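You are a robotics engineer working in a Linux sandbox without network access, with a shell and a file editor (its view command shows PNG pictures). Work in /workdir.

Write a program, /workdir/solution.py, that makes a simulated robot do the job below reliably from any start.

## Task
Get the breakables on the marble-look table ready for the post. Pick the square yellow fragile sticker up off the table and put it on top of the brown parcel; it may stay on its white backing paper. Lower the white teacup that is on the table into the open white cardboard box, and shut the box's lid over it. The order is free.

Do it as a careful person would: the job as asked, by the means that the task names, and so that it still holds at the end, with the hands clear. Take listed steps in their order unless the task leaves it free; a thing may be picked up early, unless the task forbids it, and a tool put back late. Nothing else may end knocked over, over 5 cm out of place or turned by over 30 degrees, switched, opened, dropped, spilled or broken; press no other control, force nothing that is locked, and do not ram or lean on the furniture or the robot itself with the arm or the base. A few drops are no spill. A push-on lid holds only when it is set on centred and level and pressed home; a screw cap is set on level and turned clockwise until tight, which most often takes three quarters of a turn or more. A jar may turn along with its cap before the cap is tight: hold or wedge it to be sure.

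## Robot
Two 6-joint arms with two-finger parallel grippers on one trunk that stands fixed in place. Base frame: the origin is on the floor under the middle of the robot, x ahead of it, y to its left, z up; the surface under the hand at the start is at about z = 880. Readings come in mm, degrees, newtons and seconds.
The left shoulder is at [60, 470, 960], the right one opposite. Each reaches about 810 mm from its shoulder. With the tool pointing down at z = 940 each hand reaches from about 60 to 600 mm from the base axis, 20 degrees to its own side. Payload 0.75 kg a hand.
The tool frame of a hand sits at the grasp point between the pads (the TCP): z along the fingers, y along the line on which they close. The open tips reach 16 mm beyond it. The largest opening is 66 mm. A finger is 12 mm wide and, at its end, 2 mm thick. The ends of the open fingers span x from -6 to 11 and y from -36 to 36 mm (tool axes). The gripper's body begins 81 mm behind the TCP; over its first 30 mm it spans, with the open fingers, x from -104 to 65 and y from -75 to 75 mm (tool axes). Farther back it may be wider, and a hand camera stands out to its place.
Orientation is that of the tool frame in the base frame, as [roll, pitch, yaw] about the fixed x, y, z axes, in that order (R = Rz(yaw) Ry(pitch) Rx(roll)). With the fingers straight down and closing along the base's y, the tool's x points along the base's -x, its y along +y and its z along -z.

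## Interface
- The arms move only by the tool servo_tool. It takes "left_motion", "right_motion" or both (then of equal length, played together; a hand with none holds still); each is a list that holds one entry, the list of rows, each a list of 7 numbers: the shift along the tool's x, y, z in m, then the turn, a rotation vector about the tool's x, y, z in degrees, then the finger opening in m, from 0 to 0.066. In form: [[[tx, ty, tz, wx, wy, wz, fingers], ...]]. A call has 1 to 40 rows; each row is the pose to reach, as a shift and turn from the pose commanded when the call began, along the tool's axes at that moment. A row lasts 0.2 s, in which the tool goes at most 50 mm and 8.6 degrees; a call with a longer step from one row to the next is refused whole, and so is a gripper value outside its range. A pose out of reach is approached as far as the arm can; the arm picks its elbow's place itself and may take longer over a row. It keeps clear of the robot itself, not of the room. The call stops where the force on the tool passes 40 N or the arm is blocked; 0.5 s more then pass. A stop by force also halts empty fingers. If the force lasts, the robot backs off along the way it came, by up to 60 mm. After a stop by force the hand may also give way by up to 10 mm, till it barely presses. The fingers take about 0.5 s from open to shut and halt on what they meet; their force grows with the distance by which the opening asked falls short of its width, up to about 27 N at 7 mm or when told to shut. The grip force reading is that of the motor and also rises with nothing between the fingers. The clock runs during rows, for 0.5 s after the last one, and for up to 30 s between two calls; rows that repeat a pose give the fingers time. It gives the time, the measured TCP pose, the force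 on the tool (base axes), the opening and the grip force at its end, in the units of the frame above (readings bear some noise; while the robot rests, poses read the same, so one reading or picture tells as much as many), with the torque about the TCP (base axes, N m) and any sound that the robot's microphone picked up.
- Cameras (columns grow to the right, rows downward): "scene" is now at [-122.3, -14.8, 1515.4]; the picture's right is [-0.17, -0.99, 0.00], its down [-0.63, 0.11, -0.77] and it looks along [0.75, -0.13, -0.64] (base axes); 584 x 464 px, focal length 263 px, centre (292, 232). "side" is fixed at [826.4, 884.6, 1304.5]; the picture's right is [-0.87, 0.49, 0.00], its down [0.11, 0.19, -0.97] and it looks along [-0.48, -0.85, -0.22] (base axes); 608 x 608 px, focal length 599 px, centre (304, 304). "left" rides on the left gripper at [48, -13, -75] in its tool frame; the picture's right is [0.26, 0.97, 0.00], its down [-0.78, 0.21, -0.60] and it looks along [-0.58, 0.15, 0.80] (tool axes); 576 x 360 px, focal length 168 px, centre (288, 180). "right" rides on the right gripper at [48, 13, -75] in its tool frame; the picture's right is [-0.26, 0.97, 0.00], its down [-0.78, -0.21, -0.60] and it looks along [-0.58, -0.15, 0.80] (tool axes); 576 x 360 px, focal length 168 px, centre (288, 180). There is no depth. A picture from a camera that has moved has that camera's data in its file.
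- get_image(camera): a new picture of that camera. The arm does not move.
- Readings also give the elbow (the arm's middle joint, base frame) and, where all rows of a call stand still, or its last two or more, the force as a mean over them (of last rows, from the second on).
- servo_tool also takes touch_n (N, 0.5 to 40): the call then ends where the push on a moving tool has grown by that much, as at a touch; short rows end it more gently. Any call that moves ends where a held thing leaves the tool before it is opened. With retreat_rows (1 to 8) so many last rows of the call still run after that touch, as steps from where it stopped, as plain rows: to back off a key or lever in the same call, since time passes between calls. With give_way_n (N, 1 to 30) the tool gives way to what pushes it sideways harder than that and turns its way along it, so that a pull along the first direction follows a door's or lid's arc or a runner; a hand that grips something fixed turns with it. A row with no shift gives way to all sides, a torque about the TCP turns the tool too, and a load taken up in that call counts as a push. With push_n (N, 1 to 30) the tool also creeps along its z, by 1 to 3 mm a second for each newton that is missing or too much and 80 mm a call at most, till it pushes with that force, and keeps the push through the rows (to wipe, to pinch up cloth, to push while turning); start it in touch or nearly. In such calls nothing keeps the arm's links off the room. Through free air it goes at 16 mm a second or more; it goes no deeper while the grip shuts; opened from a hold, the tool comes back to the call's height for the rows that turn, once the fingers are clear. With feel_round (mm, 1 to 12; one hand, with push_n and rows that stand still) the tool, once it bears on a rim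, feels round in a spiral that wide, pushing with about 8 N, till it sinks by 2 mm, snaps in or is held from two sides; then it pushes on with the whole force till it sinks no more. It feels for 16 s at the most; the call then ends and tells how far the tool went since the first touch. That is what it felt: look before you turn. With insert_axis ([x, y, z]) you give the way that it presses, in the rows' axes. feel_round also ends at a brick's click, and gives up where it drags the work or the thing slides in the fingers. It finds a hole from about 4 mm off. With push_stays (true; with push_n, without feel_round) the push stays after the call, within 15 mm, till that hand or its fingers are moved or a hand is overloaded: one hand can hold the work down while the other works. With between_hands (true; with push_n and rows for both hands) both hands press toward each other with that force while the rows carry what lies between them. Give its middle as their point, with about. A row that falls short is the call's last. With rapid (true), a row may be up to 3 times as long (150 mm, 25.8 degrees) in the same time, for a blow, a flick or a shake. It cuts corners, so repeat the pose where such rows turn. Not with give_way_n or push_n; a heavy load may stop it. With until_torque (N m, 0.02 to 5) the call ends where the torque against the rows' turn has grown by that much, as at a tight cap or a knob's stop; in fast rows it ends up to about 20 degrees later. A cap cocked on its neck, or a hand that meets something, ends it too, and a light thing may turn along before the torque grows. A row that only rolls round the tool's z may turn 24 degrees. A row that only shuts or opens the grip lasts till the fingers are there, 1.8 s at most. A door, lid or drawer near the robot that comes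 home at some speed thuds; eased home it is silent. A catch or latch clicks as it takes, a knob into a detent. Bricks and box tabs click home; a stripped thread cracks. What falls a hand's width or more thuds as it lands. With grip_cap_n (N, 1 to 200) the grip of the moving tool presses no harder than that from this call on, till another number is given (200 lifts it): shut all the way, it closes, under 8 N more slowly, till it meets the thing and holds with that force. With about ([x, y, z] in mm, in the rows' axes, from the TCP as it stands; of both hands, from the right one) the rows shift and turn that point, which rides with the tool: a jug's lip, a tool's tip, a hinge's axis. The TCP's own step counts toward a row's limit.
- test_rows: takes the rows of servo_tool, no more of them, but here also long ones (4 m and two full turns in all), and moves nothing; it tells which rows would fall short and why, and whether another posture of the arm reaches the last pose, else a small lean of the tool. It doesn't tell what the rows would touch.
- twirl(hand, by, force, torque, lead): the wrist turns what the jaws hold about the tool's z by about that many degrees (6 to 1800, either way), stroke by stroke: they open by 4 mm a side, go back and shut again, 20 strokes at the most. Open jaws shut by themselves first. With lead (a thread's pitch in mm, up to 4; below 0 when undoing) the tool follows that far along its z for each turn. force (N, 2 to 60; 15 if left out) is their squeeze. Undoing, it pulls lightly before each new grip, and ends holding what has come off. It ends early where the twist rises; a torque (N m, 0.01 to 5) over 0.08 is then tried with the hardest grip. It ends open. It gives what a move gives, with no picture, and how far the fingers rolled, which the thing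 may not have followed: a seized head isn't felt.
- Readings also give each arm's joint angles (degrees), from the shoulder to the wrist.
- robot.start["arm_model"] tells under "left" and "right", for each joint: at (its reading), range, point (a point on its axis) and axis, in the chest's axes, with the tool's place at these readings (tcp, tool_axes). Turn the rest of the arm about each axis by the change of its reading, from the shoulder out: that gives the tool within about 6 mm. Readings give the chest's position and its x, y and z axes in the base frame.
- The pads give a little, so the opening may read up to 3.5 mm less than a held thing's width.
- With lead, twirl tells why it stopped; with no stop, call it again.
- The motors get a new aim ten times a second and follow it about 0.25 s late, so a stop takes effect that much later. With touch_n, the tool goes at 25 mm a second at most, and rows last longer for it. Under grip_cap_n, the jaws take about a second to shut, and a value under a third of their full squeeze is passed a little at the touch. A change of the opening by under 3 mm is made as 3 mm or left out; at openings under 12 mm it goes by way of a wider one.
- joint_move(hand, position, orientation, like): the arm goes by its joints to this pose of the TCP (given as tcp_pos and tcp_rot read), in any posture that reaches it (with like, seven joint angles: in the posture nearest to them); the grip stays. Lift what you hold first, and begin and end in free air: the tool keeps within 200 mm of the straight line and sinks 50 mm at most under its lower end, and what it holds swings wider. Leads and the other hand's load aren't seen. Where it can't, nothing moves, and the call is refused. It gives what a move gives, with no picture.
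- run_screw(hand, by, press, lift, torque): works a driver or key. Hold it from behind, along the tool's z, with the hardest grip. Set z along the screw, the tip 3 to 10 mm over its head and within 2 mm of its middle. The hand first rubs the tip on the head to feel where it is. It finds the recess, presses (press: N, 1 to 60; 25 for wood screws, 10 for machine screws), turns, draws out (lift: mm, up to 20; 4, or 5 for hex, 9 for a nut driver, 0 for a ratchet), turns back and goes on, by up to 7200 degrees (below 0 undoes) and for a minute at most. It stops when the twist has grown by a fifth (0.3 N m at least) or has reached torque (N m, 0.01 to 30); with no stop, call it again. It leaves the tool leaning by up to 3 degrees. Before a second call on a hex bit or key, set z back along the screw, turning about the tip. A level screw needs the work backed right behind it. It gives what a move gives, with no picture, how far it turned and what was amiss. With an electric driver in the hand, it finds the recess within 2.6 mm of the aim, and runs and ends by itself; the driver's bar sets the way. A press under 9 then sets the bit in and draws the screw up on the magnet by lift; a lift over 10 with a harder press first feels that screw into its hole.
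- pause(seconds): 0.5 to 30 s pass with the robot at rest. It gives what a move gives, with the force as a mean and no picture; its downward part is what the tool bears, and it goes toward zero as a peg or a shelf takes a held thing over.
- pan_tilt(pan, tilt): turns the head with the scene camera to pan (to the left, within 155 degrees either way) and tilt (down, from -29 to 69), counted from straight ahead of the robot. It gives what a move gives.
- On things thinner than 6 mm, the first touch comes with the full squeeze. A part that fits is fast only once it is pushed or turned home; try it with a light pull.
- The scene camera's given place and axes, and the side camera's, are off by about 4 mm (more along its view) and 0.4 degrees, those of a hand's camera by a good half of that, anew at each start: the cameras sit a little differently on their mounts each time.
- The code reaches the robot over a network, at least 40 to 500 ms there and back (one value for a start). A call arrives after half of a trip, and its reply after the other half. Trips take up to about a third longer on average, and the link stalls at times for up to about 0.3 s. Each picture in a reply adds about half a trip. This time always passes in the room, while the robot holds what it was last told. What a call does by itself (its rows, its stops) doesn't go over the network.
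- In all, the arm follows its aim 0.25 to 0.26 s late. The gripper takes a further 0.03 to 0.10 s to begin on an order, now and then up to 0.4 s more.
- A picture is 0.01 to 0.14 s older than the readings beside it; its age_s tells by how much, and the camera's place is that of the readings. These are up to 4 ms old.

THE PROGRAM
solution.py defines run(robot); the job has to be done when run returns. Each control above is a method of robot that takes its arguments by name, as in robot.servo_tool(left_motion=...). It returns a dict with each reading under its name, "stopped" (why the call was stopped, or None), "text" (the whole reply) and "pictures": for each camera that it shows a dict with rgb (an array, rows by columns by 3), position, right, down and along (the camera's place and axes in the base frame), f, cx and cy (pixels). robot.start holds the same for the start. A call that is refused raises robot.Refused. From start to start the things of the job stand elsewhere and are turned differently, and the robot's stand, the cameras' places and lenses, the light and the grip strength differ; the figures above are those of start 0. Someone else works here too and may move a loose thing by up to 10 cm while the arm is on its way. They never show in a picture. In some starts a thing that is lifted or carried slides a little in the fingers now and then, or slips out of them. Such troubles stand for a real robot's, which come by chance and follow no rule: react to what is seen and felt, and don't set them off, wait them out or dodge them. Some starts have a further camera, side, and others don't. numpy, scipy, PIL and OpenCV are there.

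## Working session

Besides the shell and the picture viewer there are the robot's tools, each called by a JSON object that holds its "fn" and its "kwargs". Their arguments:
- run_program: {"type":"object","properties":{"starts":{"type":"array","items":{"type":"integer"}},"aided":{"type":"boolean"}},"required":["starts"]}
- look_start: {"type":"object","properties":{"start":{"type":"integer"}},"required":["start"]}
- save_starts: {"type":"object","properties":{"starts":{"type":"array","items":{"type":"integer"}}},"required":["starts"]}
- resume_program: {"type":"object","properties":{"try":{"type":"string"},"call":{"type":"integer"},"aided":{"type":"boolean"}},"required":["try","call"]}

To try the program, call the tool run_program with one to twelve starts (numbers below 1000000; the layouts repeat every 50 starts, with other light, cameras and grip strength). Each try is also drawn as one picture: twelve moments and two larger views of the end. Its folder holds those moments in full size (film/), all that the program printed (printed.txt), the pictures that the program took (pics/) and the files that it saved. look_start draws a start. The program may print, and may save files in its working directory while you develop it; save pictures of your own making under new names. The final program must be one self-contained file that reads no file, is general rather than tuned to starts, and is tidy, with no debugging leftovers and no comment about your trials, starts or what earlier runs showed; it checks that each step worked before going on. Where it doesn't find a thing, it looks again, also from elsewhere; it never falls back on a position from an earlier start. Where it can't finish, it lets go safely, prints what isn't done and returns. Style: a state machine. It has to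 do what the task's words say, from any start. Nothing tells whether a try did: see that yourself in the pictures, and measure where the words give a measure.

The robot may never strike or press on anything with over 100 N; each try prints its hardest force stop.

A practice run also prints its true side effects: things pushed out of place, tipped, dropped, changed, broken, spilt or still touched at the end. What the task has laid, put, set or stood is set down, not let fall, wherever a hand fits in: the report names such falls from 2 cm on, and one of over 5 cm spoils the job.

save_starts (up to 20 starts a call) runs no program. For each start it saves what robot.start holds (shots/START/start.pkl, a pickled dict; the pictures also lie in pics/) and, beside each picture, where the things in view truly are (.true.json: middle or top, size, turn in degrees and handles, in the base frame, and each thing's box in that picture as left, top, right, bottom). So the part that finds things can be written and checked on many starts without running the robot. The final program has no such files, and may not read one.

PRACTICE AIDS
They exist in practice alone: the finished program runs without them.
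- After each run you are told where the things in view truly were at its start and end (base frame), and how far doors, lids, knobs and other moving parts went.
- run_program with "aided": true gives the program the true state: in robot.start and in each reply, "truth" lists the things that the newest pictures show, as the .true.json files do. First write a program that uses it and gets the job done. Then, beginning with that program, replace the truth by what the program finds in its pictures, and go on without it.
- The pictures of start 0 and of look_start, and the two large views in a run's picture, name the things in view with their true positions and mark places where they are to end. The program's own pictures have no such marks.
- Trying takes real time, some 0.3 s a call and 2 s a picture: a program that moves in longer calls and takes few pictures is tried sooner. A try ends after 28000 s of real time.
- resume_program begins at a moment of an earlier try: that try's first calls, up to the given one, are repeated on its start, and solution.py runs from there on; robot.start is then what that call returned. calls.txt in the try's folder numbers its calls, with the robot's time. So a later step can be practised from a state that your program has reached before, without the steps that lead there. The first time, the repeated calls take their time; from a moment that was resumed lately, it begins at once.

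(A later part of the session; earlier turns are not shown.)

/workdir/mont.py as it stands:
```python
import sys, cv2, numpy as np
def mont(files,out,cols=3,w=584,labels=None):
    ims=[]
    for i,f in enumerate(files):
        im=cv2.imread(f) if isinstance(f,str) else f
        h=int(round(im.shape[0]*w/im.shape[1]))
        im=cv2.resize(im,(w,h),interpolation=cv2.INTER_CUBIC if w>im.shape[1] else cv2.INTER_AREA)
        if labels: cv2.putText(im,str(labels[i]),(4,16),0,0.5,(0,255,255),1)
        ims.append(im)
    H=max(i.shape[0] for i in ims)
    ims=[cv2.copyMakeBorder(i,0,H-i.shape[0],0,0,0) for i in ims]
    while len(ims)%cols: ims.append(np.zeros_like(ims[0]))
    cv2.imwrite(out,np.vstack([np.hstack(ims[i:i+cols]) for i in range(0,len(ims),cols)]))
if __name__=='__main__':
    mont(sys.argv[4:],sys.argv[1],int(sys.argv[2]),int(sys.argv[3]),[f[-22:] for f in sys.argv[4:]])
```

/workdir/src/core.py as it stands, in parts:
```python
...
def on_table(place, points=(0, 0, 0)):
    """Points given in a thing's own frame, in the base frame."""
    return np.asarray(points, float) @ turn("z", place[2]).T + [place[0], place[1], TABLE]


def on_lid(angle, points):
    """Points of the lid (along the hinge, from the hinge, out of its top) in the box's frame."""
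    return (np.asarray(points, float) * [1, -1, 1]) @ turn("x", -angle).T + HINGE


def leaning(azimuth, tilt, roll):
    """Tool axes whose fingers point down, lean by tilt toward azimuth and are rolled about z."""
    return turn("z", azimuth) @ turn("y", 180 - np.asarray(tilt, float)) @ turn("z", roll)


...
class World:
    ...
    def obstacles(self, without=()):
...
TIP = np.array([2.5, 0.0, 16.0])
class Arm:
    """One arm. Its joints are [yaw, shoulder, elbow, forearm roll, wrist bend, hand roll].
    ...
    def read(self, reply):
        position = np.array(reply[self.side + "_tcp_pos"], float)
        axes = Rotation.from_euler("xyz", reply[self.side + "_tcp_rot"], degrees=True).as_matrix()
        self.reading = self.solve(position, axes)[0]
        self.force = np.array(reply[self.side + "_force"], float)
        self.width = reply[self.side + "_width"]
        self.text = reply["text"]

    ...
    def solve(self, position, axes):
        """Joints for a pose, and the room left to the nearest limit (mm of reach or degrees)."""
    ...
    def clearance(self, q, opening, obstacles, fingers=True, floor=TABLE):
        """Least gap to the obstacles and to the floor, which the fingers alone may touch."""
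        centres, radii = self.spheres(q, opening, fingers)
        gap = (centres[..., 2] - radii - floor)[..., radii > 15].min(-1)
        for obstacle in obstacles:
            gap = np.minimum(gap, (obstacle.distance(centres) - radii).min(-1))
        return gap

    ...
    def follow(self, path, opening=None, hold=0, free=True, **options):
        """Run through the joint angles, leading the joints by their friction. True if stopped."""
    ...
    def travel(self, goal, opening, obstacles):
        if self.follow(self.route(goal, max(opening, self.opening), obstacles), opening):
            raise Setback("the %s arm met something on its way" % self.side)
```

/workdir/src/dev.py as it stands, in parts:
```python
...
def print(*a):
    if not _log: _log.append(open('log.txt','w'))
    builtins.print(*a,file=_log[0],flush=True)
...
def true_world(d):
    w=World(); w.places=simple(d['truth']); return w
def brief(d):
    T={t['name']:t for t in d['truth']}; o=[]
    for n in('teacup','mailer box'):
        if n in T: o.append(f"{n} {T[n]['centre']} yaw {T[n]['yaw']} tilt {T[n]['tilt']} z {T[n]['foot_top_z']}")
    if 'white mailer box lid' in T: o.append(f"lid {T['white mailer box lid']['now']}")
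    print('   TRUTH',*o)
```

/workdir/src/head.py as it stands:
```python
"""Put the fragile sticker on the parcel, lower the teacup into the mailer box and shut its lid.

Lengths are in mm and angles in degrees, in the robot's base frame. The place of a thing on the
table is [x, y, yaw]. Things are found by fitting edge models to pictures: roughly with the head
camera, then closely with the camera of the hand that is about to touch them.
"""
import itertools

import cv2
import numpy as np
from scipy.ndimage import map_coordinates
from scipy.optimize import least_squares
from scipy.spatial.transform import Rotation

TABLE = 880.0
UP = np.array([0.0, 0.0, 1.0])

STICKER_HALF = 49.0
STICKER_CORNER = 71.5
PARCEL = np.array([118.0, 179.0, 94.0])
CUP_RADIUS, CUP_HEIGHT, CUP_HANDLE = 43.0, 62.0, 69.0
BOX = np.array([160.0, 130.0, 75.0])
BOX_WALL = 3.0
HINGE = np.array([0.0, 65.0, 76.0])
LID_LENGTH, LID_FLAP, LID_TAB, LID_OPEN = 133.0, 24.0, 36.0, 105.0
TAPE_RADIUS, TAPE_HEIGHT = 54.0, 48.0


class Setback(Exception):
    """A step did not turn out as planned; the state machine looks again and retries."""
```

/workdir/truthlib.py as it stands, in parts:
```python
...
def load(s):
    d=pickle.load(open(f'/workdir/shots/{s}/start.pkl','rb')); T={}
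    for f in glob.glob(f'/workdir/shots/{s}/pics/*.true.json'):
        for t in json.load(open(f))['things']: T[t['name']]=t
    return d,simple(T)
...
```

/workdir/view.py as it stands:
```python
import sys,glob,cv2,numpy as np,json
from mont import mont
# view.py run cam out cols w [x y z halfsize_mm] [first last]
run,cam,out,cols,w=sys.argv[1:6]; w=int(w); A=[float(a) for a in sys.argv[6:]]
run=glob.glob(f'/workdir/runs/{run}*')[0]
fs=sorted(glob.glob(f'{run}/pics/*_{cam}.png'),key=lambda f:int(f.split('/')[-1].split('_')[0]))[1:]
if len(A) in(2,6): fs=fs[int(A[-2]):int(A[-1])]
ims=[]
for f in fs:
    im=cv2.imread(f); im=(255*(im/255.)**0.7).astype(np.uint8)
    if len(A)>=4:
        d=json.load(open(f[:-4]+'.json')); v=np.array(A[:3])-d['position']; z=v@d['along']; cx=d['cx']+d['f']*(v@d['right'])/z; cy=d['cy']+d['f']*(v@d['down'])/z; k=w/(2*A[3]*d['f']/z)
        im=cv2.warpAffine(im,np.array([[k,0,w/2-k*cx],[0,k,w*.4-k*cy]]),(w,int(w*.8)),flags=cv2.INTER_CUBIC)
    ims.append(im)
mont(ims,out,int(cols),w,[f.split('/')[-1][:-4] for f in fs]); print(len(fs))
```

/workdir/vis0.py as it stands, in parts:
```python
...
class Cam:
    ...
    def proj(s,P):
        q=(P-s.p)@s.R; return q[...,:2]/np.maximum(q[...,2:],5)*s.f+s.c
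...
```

View /workdir/tmp/a.png

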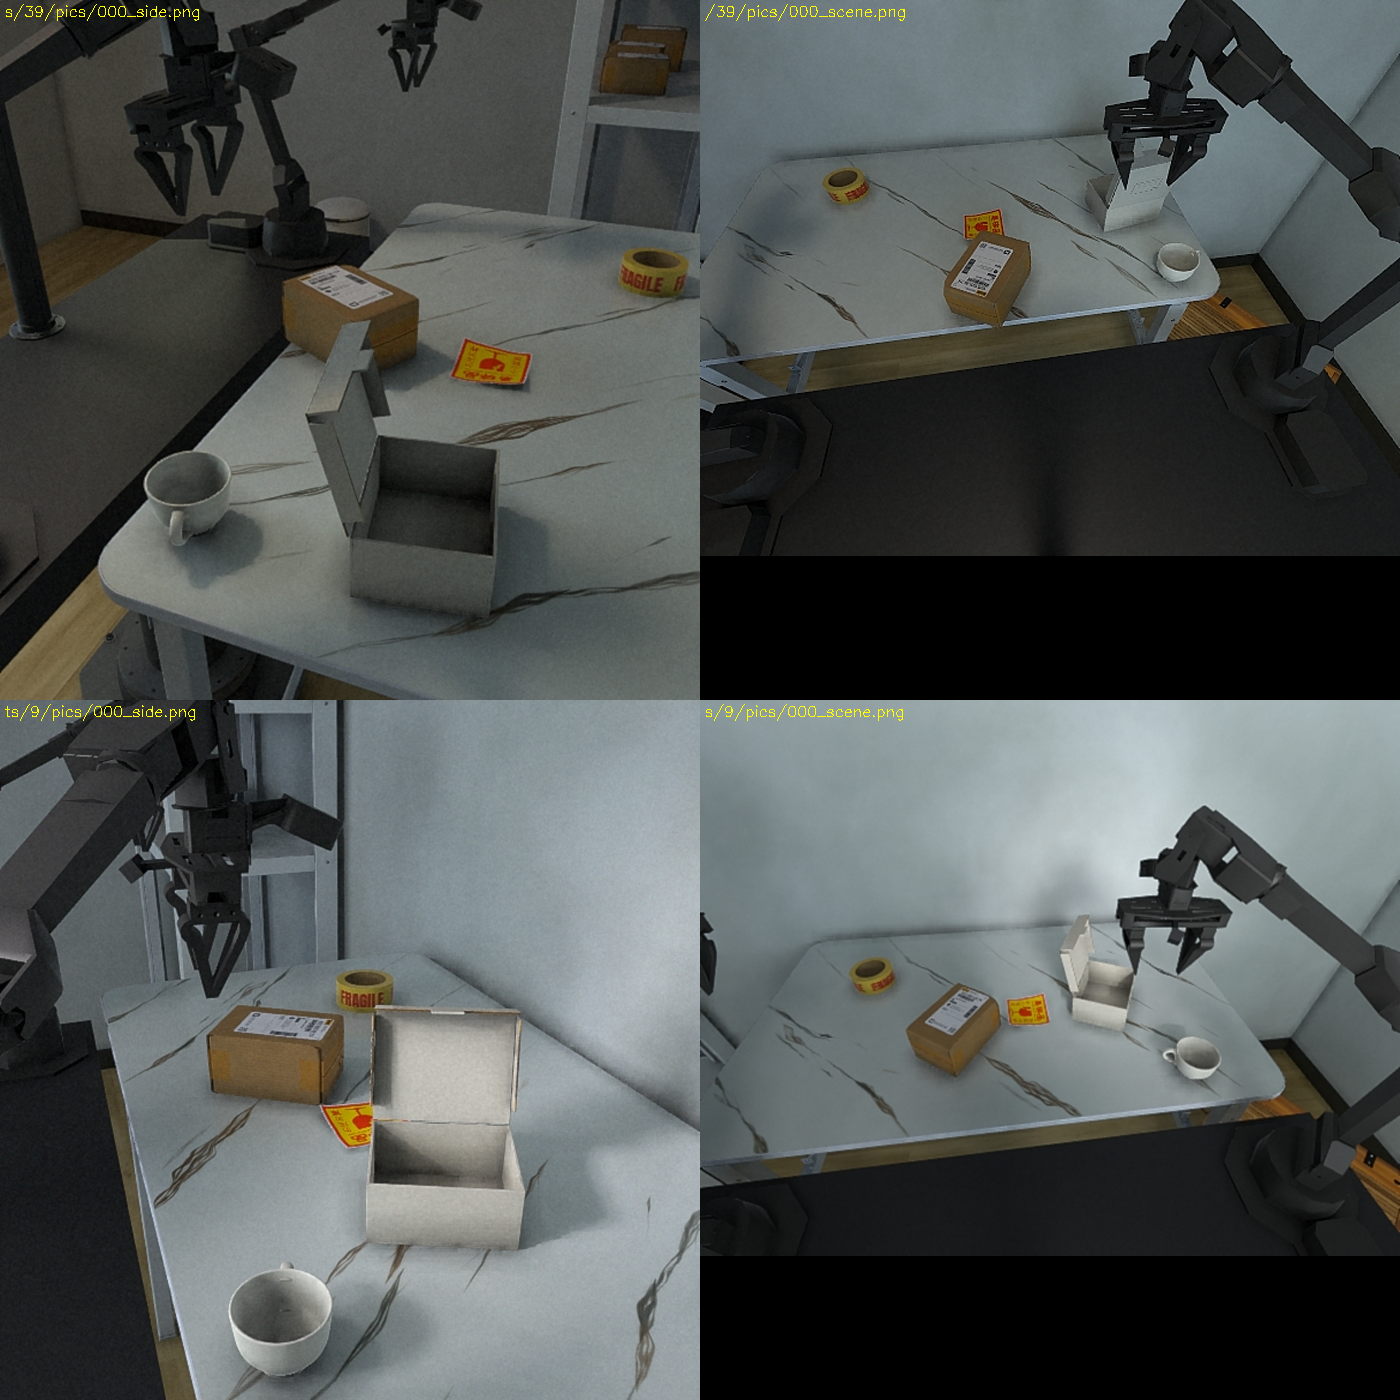

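```bash
cd /workdir && cat > e7.py <<'EOF'
def run(robot):
    A=Arm(robot,'right'); W=true_world(robot.start); box=W.places['box']
    az=box[2]-90
    R=leaning(az,35,0)
    def pose(a,v=105,gap=0): return on_table(box,on_lid(a,(0,v,2+gap)))-R@TIP
    def arc(a,b):
        n=int(abs(a-b)/3)+1
        q,room=A.solve(np.array([pose(x) for x in np.linspace(a,b,n+1)[1:]]),np.array([R]*n)); print('room',room.min()); return q
    def look():
        d=robot.get_image(camera='side'); brief(d)
    q,room=A.solve(pose(125),R); print(q,room,A.clearance(q,0,W.obstacles()))
    A.travel(q,0,W.obstacles()); look()
    at=125
    for a in (80,105,45,75,20,50,8,35):
        A.follow(arc(at,a),free=False); at=a; print('at',a); look()
    A.follow(arc(at,8),free=False)
    for a in (4,0,-4,-8,-12):
        A.follow(arc(a+4,a),free=False); print('at',a); look()
    A.follow(arc(-12,40),free=False); look()
EOF
cat src/head.py src/core.py src/dev.py e7.py > solution.py
```

```text
(no output)
```

{"fn": "run_program", "kwargs": {"starts": [39], "aided": true}}

```text
start 39: the program ran to its end; ended at 48 s after 31 calls; force stops 0; side effects: none; picture: runs/013_start39/film.png
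truly, at the start (base frame, mm): fragile sticker middle [550.0, 70.0, 883.0], its own corners [[598.0, 121.0, 884.0], [500.0, 116.0, 895.0], [502.0, 19.0, 884.0], [601.0, 23.0, 893.0]], 100% lying open; small parcel middle [337.0, 55.0, 927.0], turned 61.0 degrees; teacup middle [323.0, -370.0, 911.0], turned -71.0 degrees; white mailer box top [559.0, -305.0, 882.0], turned 100.0 degrees; white mailer box lid middle [477.0, -319.0, 1033.0], turned to 105.0 degrees (shut 0.0, open 115.0); mailer box middle [559.0, -305.0, 917.0], turned 100.0 degrees
truly, at the end (base frame, mm): fragile sticker middle [550.0, 70.0, 883.0], its own corners [[598.0, 121.0, 884.0], [500.0, 116.0, 895.0], [502.0, 19.0, 884.0], [601.0, 23.0, 893.0]], 100% lying open; small parcel middle [337.0, 55.0, 927.0], turned 61.0 degrees; teacup middle [323.0, -370.0, 911.0], turned -71.0 degrees; white mailer box lid middle [573.0, -302.0, 953.0], turned to -0.0 degrees (shut 0.0, open 115.0); mailer box middle [559.0, -305.0, 917.0], turned 100.0 degrees; white backing paper middle [550.0, 70.0, 883.0], its own corners [[600.0, 123.0, 885.0], [498.0, 118.0, 895.0], [500.0, 17.0, 885.0], [603.0, 21.0, 894.0]], 100% lying open
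truly, parts that move: white mailer box lid turns from 0 (shut) to 115 (open) degrees: 105 at the start, -0 to 105 on the way, -0 at the end
```

```bash
cd /workdir && grep -v '^room' runs/013_start39/log.txt | sed 's/teacup.*mailer box/box/' | cut -c1-220; python3 view.py 013 side tmp/a.png 5 380 540 -305 980 170
```

```text
[ 25.7  -2.7 101.6 -12.1  47.7  21.1] 35.731186031344045 30.227432596352415
[r t: 3.1] n=12 p=[ 426.  -327.6 1059.8] q=[ 26.  -3. 101. -11.  48.  21.] lag=[ 0.1 -1.2  0.9 -1.1 -0.8  0.4] F=[12.1  5.8  5.7] w=0.0  
   TRUTH box [559.0, -305.0, 917.0] yaw 100.0 tilt 0 z [880.0, 955.0] lid 105.0
[r t: 7.3] n=16 p=[ 501.7 -315.4 1069.5] q=[22. 11. 84. -9. 52. 16.] lag=[ 0.   0.5 -0.6 -0.5 -0.1 -0.1] F=[-13.2  -4.2  -6.1] w=0.0  
at 80
   TRUTH box [559.0, -305.0, 917.0] yaw 100.0 tilt 0 z [880.0, 955.0] lid 78.7
[r t: 10.1] n=9 p=[ 459.3 -322.8 1067.5] q=[ 24.   3.  94. -11.  50.  19.] lag=[ 0.3 -1.3  0.3 -0.7 -0.3  0.2] F=[13.5  5.6  4.7] w=0.0  
at 105
   TRUTH box [559.0, -305.0, 917.0] yaw 100.0 tilt 0 z [880.0, 955.0] lid 78.7
[r t: 15.3] n=21 p=[ 557.4 -306.2 1041.7] q=[21. 22. 75. -8. 49. 14.] lag=[ 0.2  0.7 -0.9 -0.8 -0.2  0.2] F=[-15.2  -5.1  -3.7] w=0.0  
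at 45
   TRUTH box [559.0, -305.0, 917.0] yaw 100.0 tilt 0 z [880.0, 955.0] lid 45.4
[r t: 18.5] n=11 p=[ 512.7 -312.9 1066.5] q=[ 22.  13.  82. -10.  51.  16.] lag=[ 0.1 -1.6  0.4 -0.2 -0.1 -0. ] F=[15.1  4.9  4.4] w=0.0  
at 75
   TRUTH box [559.0, -305.0, 917.0] yaw 100.0 tilt 0 z [880.0, 955.0] lid 45.4
[r t: 23.3] n=19 p=[ 583.5 -299.7 1003.1] q=[20. 28. 74. -8. 44. 14.] lag=[-0.   0.2  0.2 -0.8 -0.2  0.5] F=[-6.5 -2.1  1.2] w=0.0  
at 20
   TRUTH box [559.0, -305.0, 917.0] yaw 100.0 tilt 0 z [880.0, 955.0] lid 18.0
[r t: 26.5] n=11 p=[ 552.1 -305.8 1045.8] q=[21. 21. 76. -8. 50. 14.] lag=[ 0.4 -1.5  0.4 -0.8 -0.1  0.7] F=[17.1  6.2  2.7] w=0.0  
at 50
   TRUTH box [559.0, -305.0, 917.0] yaw 100.0 tilt 0 z [880.0, 955.0] lid 17.5
[r t: 30.5] n=15 p=[ 589.5 -299.7  985.2] q=[20. 30. 75. -9. 41. 14.] lag=[ 0.1  0.4  0.6 -0.9 -0.6  0.7] F=[3.1 1.5 5.9] w=0.0  
at 8
   TRUTH box [559.0, -305.0, 917.0] yaw 100.0 tilt 0 z [880.0, 955.0] lid 7.1
[r t: 33.5] n=10 p=[ 570.6 -301.3 1022.3] q=[21. 26. 74. -8. 48. 14.] lag=[ 0.2 -1.9  0.4 -0.6 -0.2  0.2] F=[12.   3.5 -0.9] w=0.0  
at 35
   TRUTH box [559.0, -305.0, 917.0] yaw 100.0 tilt 0 z [880.0, 955.0] lid 6.3
[r t: 36.5] n=10 p=[ 588.7 -299.1  984.3] q=[20. 30. 75. -8. 41. 14.] lag=[ 0.1  0.4  0.5 -1.2 -0.6  0.8] F=[2.6 1.8 7.2] w=0.0  
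[r t: 37.6] n=2 p=[ 590.6 -299.1  979. ] q=[20. 31. 75. -9. 40. 14.] lag=[ 0.1  0.4  0.7 -1.2 -0.6  1. ] F=[2.5 2.2 6.9] w=0.0  
at 4
   TRUTH box [559.0, -305.0, 917.0] yaw 100.0 tilt 0 z [880.0, 955.0] lid 3.9
[r t: 39.0] n=2 p=[ 590.9 -298.9  972.1] q=[20. 31. 76. -9. 39. 15.] lag=[ 0.   0.6  0.4 -0.8 -0.2  0.6] F=[4.  1.5 8.3] w=0.0  ['heard: thud']
at 0
   TRUTH box [560.0, -305.0, 917.0] yaw 100.0 tilt 0 z [880.0, 955.0] lid -0.0
[r t: 40.4] n=2 p=[ 592.5 -298.8  971.7] q=[20. 31. 76. -9. 37. 15.] lag=[ 0.1  0.9  0.9 -0.9 -0.4  0.6] F=[ 8.   2.8 14.6] w=0.0  
at -4
   TRUTH box [561.0, -304.0, 917.0] yaw 100.0 tilt 0 z [880.0, 955.0] lid -0.0
[r t: 41.8] n=2 p=[ 593.4 -299.   971.6] q=[ 20.  31.  77. -10.  36.  16.] lag=[ 0.1  1.5  1.2 -0.8 -0.3  0.8] F=[ 5.9  2.5 17.6] w=0.0  
at -8
   TRUTH box [562.0, -304.0, 917.0] yaw 100.0 tilt 0 z [880.0, 955.0] lid -0.0
[r t: 43.2] n=2 p=[ 594.1 -299.1  971. ] q=[ 20.  30.  78. -10.  34.  16.] lag=[ 0.2  2.   1.3 -0.7  0.1  0.8] F=[ 5.9  2.3 24. ] w=0.0  
at -12
   TRUTH box [563.0, -304.0, 917.0] yaw 100.0 tilt 0 z [880.0, 955.0] lid -0.0
[r t: 47.8] n=18 p=[ 564.4 -304.  1031.3] q=[20. 24. 74. -8. 48. 14.] lag=[ 0.3 -1.6  0.2 -0.6 -0.1  0.3] F=[17.1  5.8  1.6] w=0.0  
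   TRUTH box [559.0, -305.0, 917.0] yaw 100.0 tilt 0 z [880.0, 955.0] lid -0.0
15
```

View /workdir/tmp/a.png

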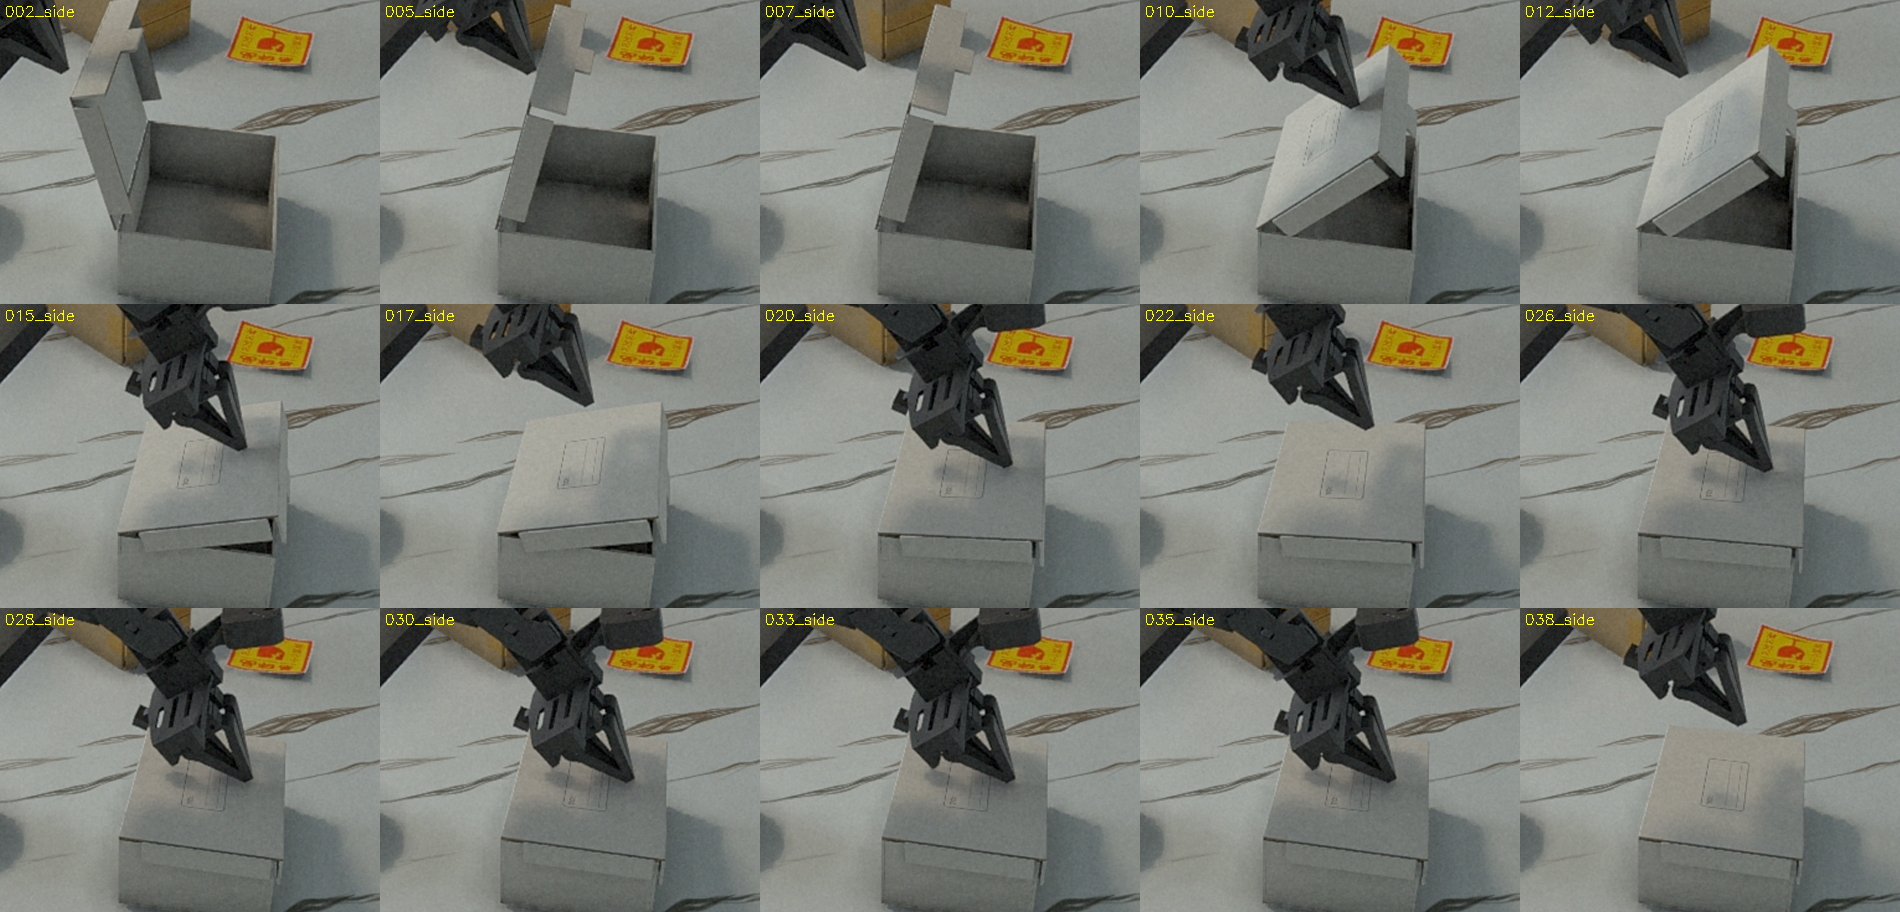

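```bash
cd /workdir
cat > ov.py <<'EOF'
import sys,cv2,numpy as np
exec(open('/workdir/src/head.py').read()); exec(open('/workdir/src/core.py').read())
from truthlib import load
from vis0 import Cam
from mont import mont
def crop(pic,c,half,w=640,gamma=.7):
    cam=Cam(pic); uv=cam.proj(np.array(c,float)); z=(c-cam.p)@cam.R[:,2]; k=w/(2*half*cam.f/z)
    im=pic['rgb'][...,::-1]; im=cv2.warpAffine(im,np.array([[k,0,w/2-k*uv[0]],[0,k,w/2-k*uv[1]]]),(w,w),flags=cv2.INTER_CUBIC)
    im=np.clip(255*(im/np.percentile(im,99.5))**gamma,0,255).astype(np.uint8)
    return im,(lambda P:(cam.proj(np.array(P,float))-uv)*k+w/2)
if __name__=='__main__':
    ims=[]
    for s in (39,9,1,35,27,17):
        d,T=load(s); ims.append(crop(d['pictures']['side'],on_table(T['box'],(0,20,105)),140)[0])
    mont(ims,'tmp/a.png',3,640,['']*6)
    ims=[]
    for s in (39,9,1,35,27,17,3,31):
        d,T=load(s); ims.append(crop(d['pictures']['side'],on_table(T['cup'],(0,0,30)),80)[0])
    mont(ims,'tmp/b.png',4,400,['']*8)
EOF
python3 ov.py
```

```text
Traceback (most recent call last):
  File "/workdir/ov.py", line 14, in <module>
    d,T=load(s); ims.append(crop(d['pictures']['side'],on_table(T['box'],(0,20,105)),140)[0])
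                            ~~~~^^^^^^^^^^^^^^^^^^^^^^^^^^^^^^^^^^^^^^^^^^^^^^^^^^^^^^^^^
  File "/workdir/ov.py", line 7, in crop
    cam=Cam(pic); uv=cam.proj(np.array(c,float)); z=(c-cam.p)@cam.R[:,2]; k=w/(2*half*cam.f/z)
  File "/workdir/vis0.py", line 7, in __init__
    s.p=np.array(pic['position'],float); R=np.column_stack([pic['right'],pic['down'],pic['along']]); U,_,V=np.linalg.svd(R); s.R=U@V
        ^^
NameError: name 'np' is not defined
```

View /workdir/tmp/a.png

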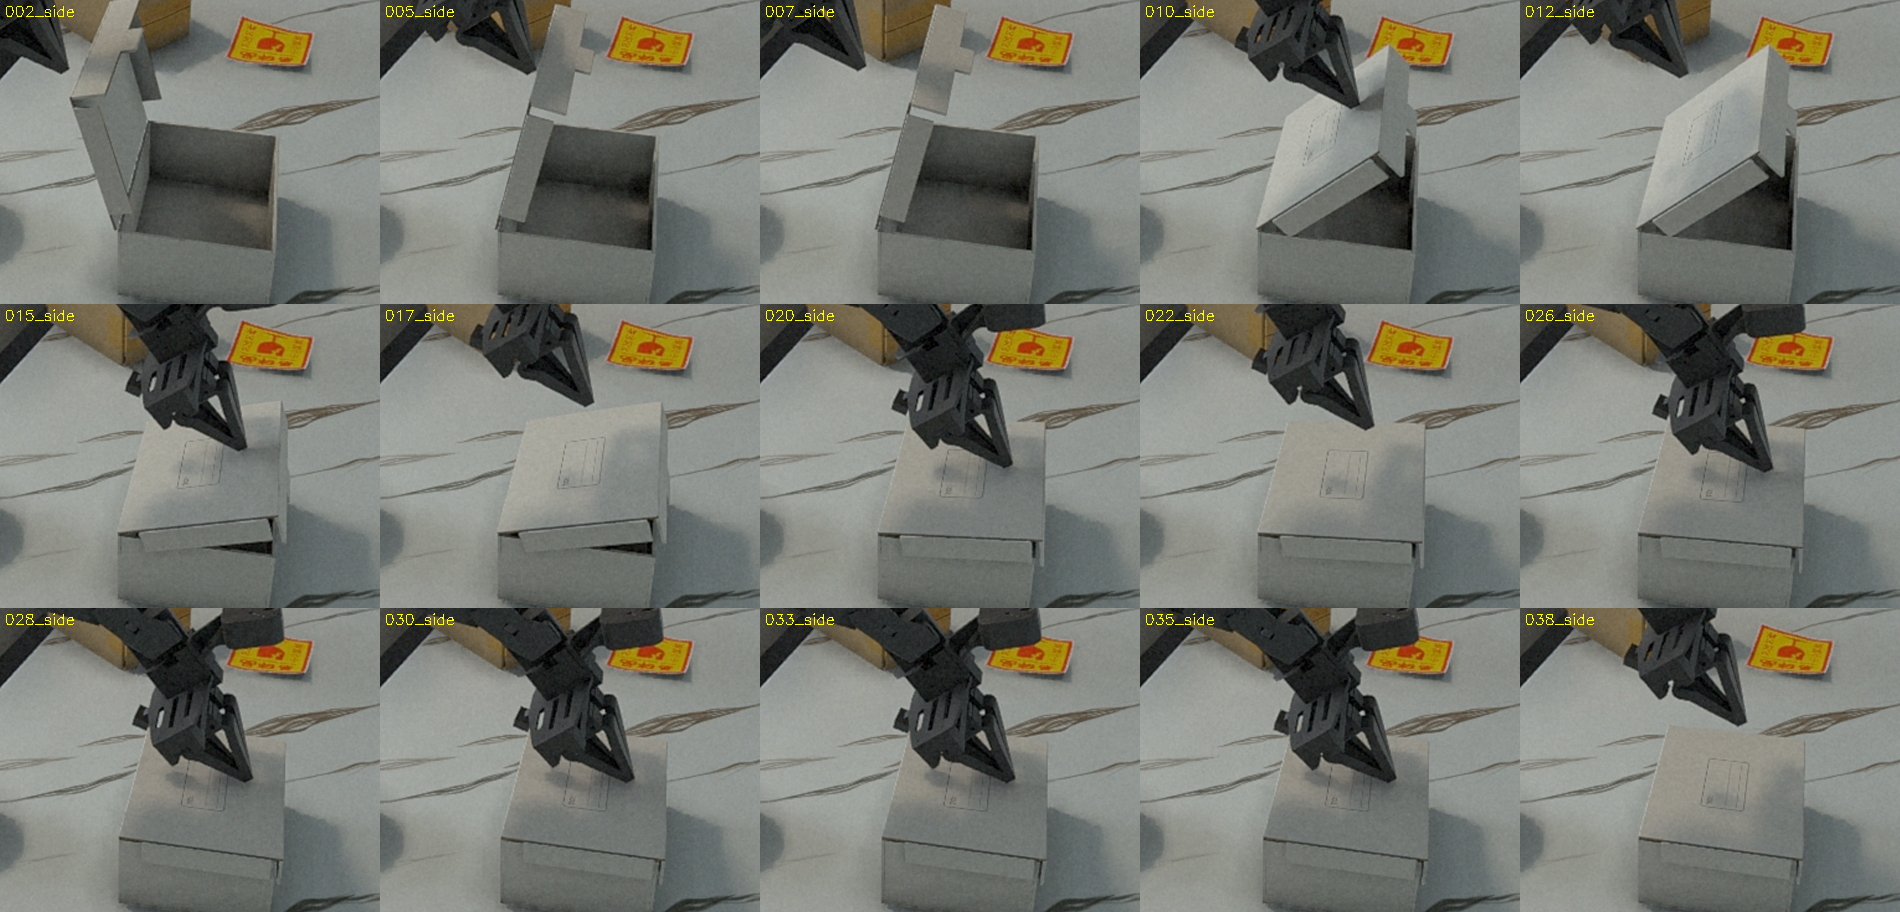

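View /workdir/tmp/b.png

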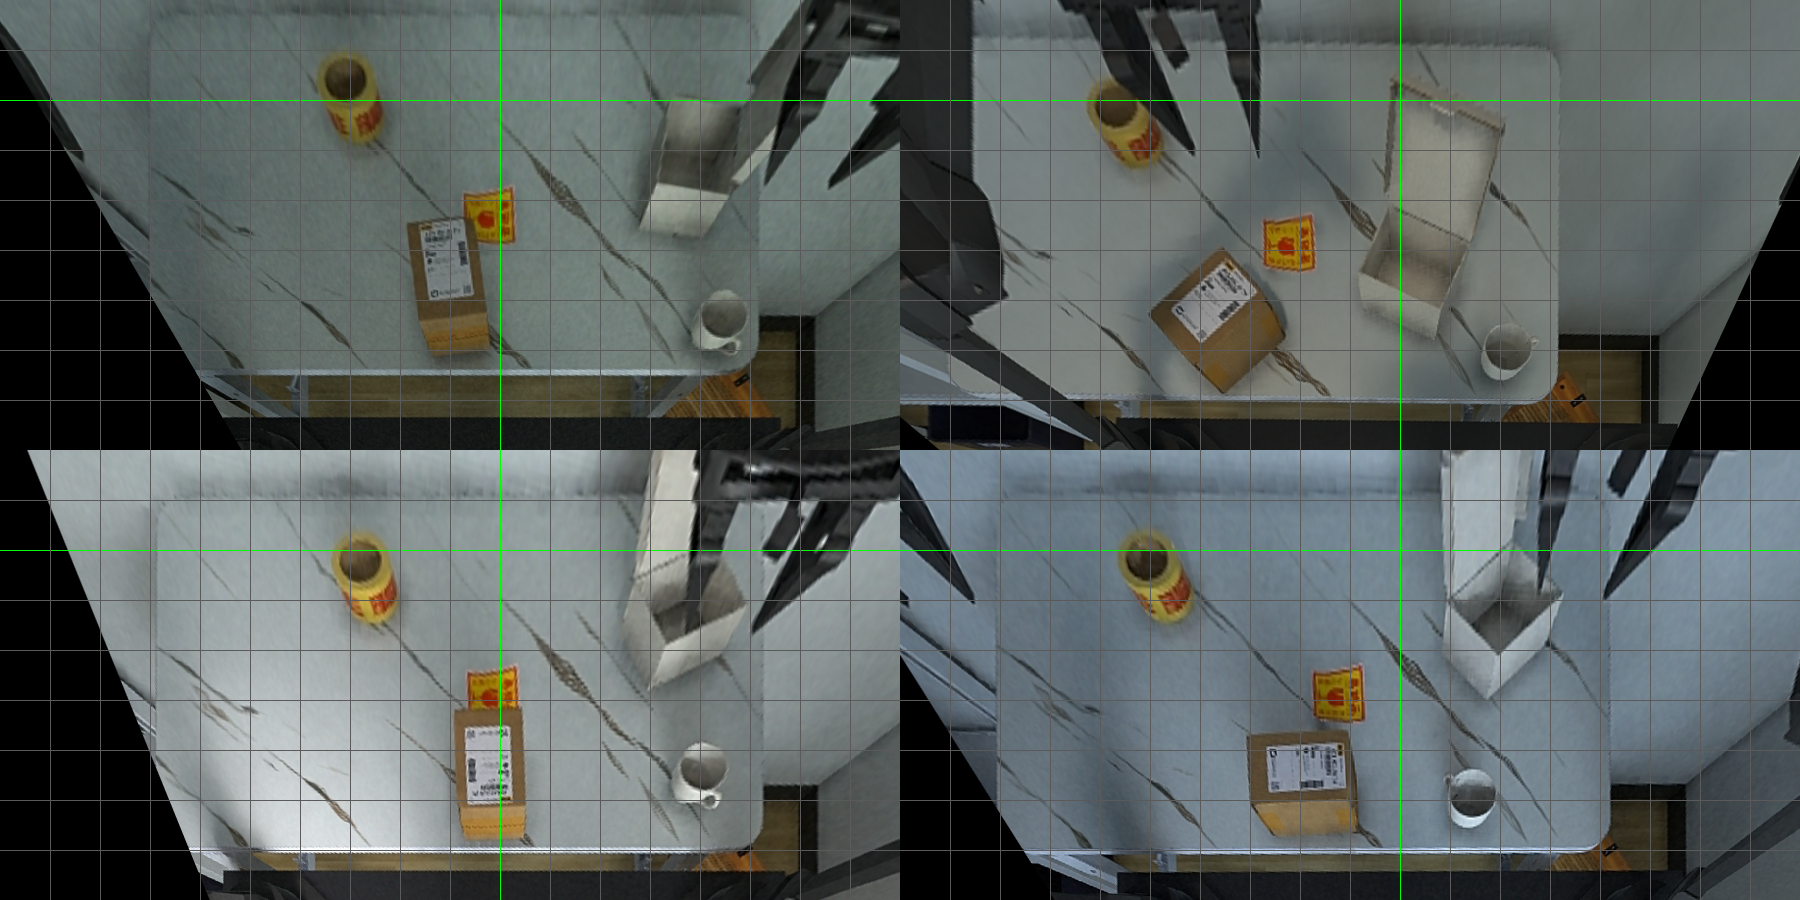

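```bash
cd /workdir && sed -i '1s/.*/import cv2, numpy as np/' vis0.py && python3 ov.py
```

```text
(no output)
```

View /workdir/tmp/a.png

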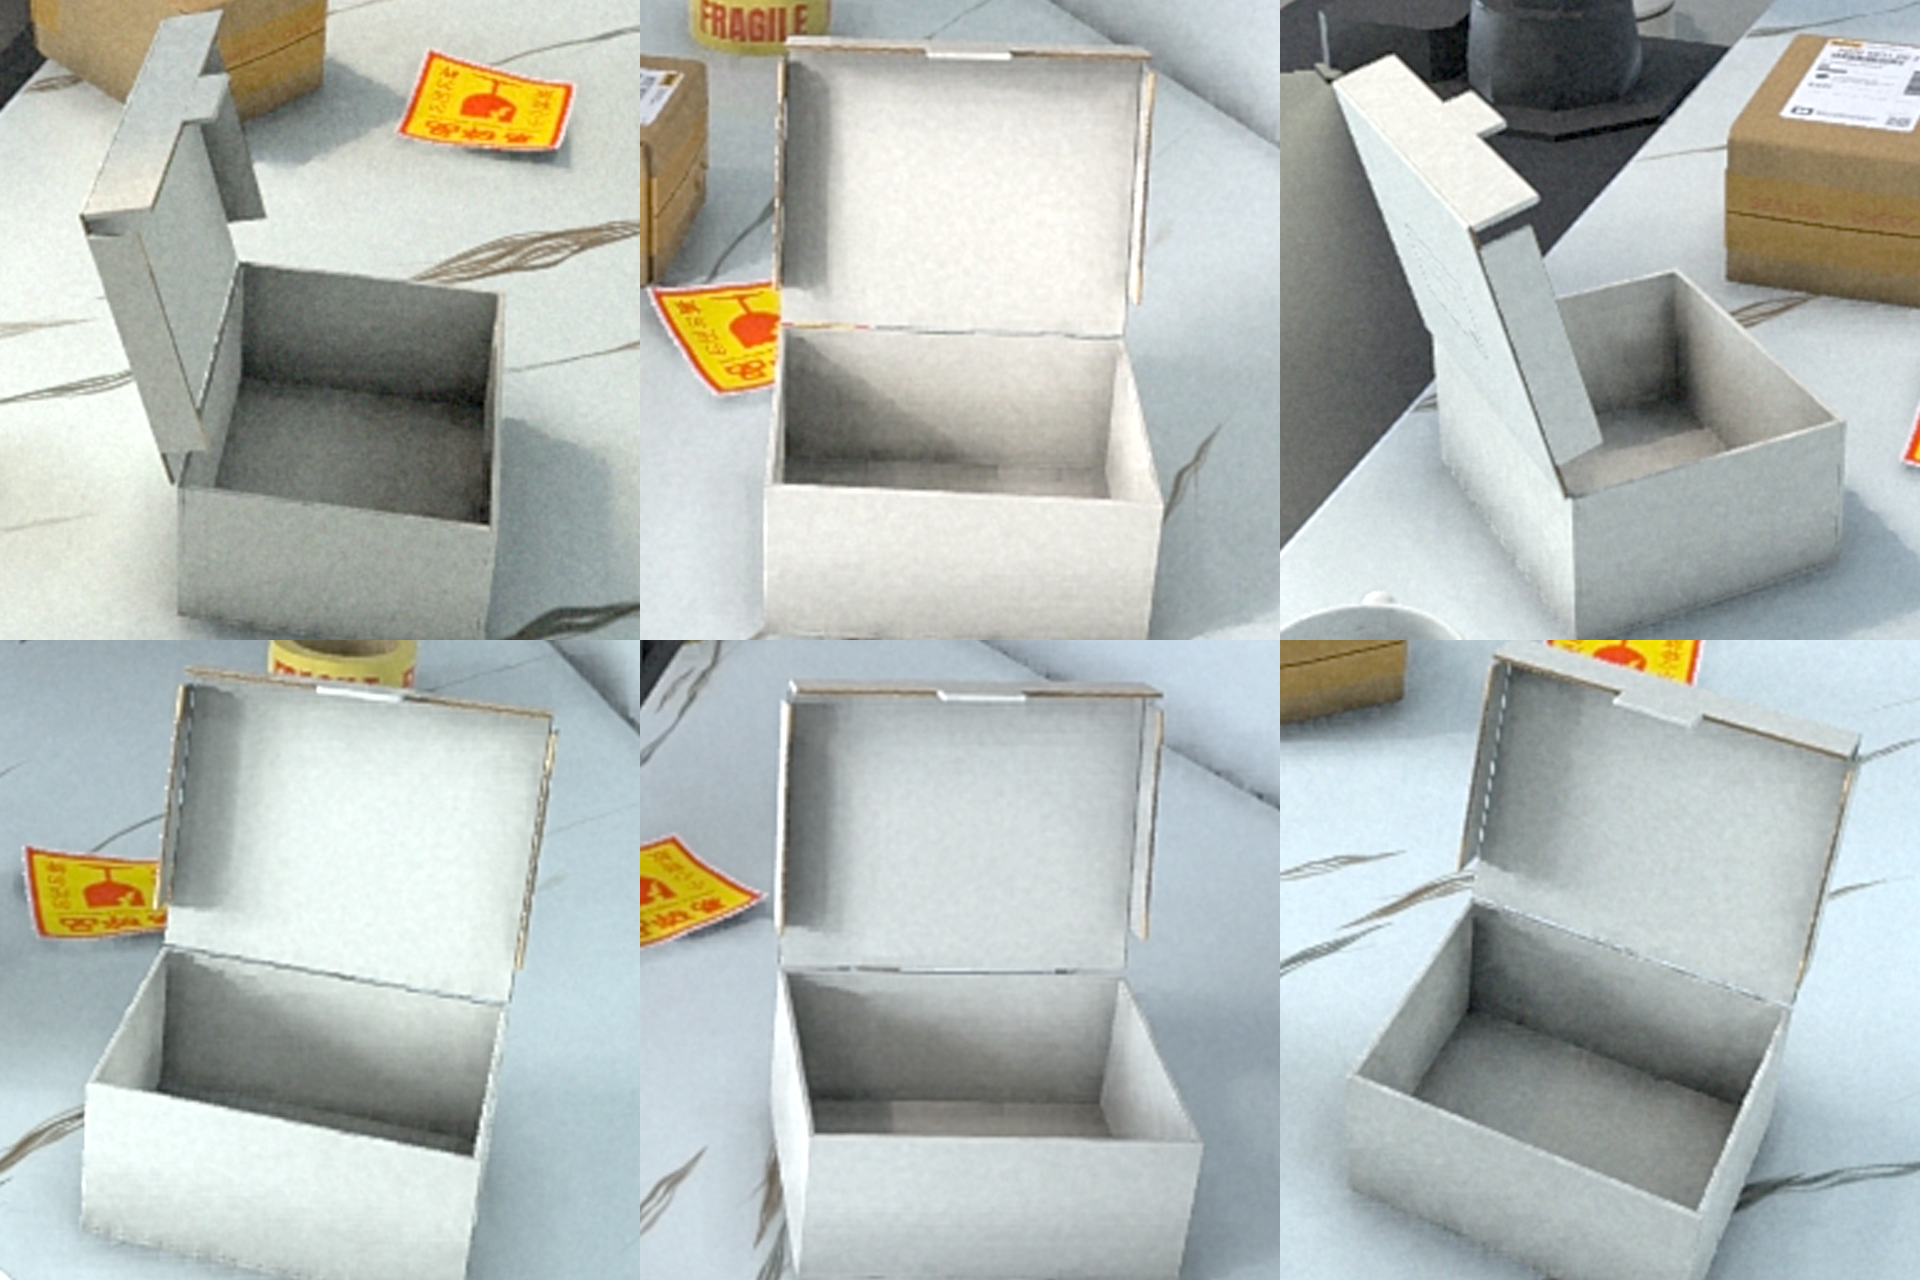

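View /workdir/tmp/b.png

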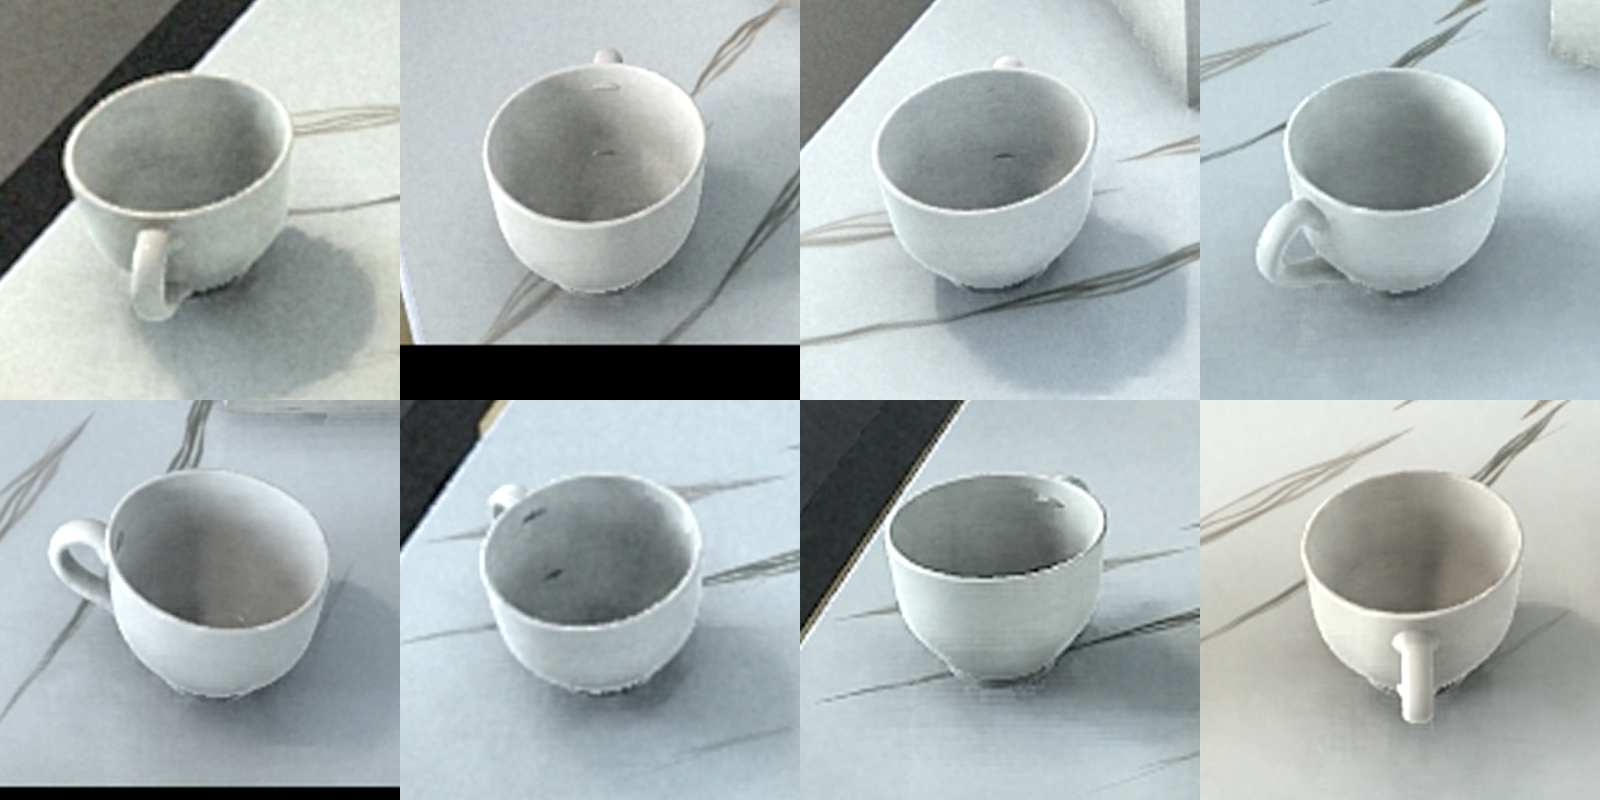

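```bash
cd /workdir && cat > t5.py <<'EOF'
# fingertip pixel positions over starts -> size of mount error
import cv2,numpy as np
from truthlib import load
from mont import mont
ims=[];acc=[]
for s in range(40):
    d,T=load(s)
    im=d['pictures']['right']['rgb']; acc.append(im.mean(2)<.35*np.median(im))
    if s in(0,9,17,24,33,39): ims.append(im[...,::-1].copy())
m=(np.mean(acc,0)*255).astype(np.uint8)
ims=[cv2.cvtColor(m,cv2.COLOR_GRAY2BGR)]+ims[:5]
mont(ims,'tmp/a.png',2,864,['']*6)
EOF
python3 t5.py
```

```text
(no output)
```

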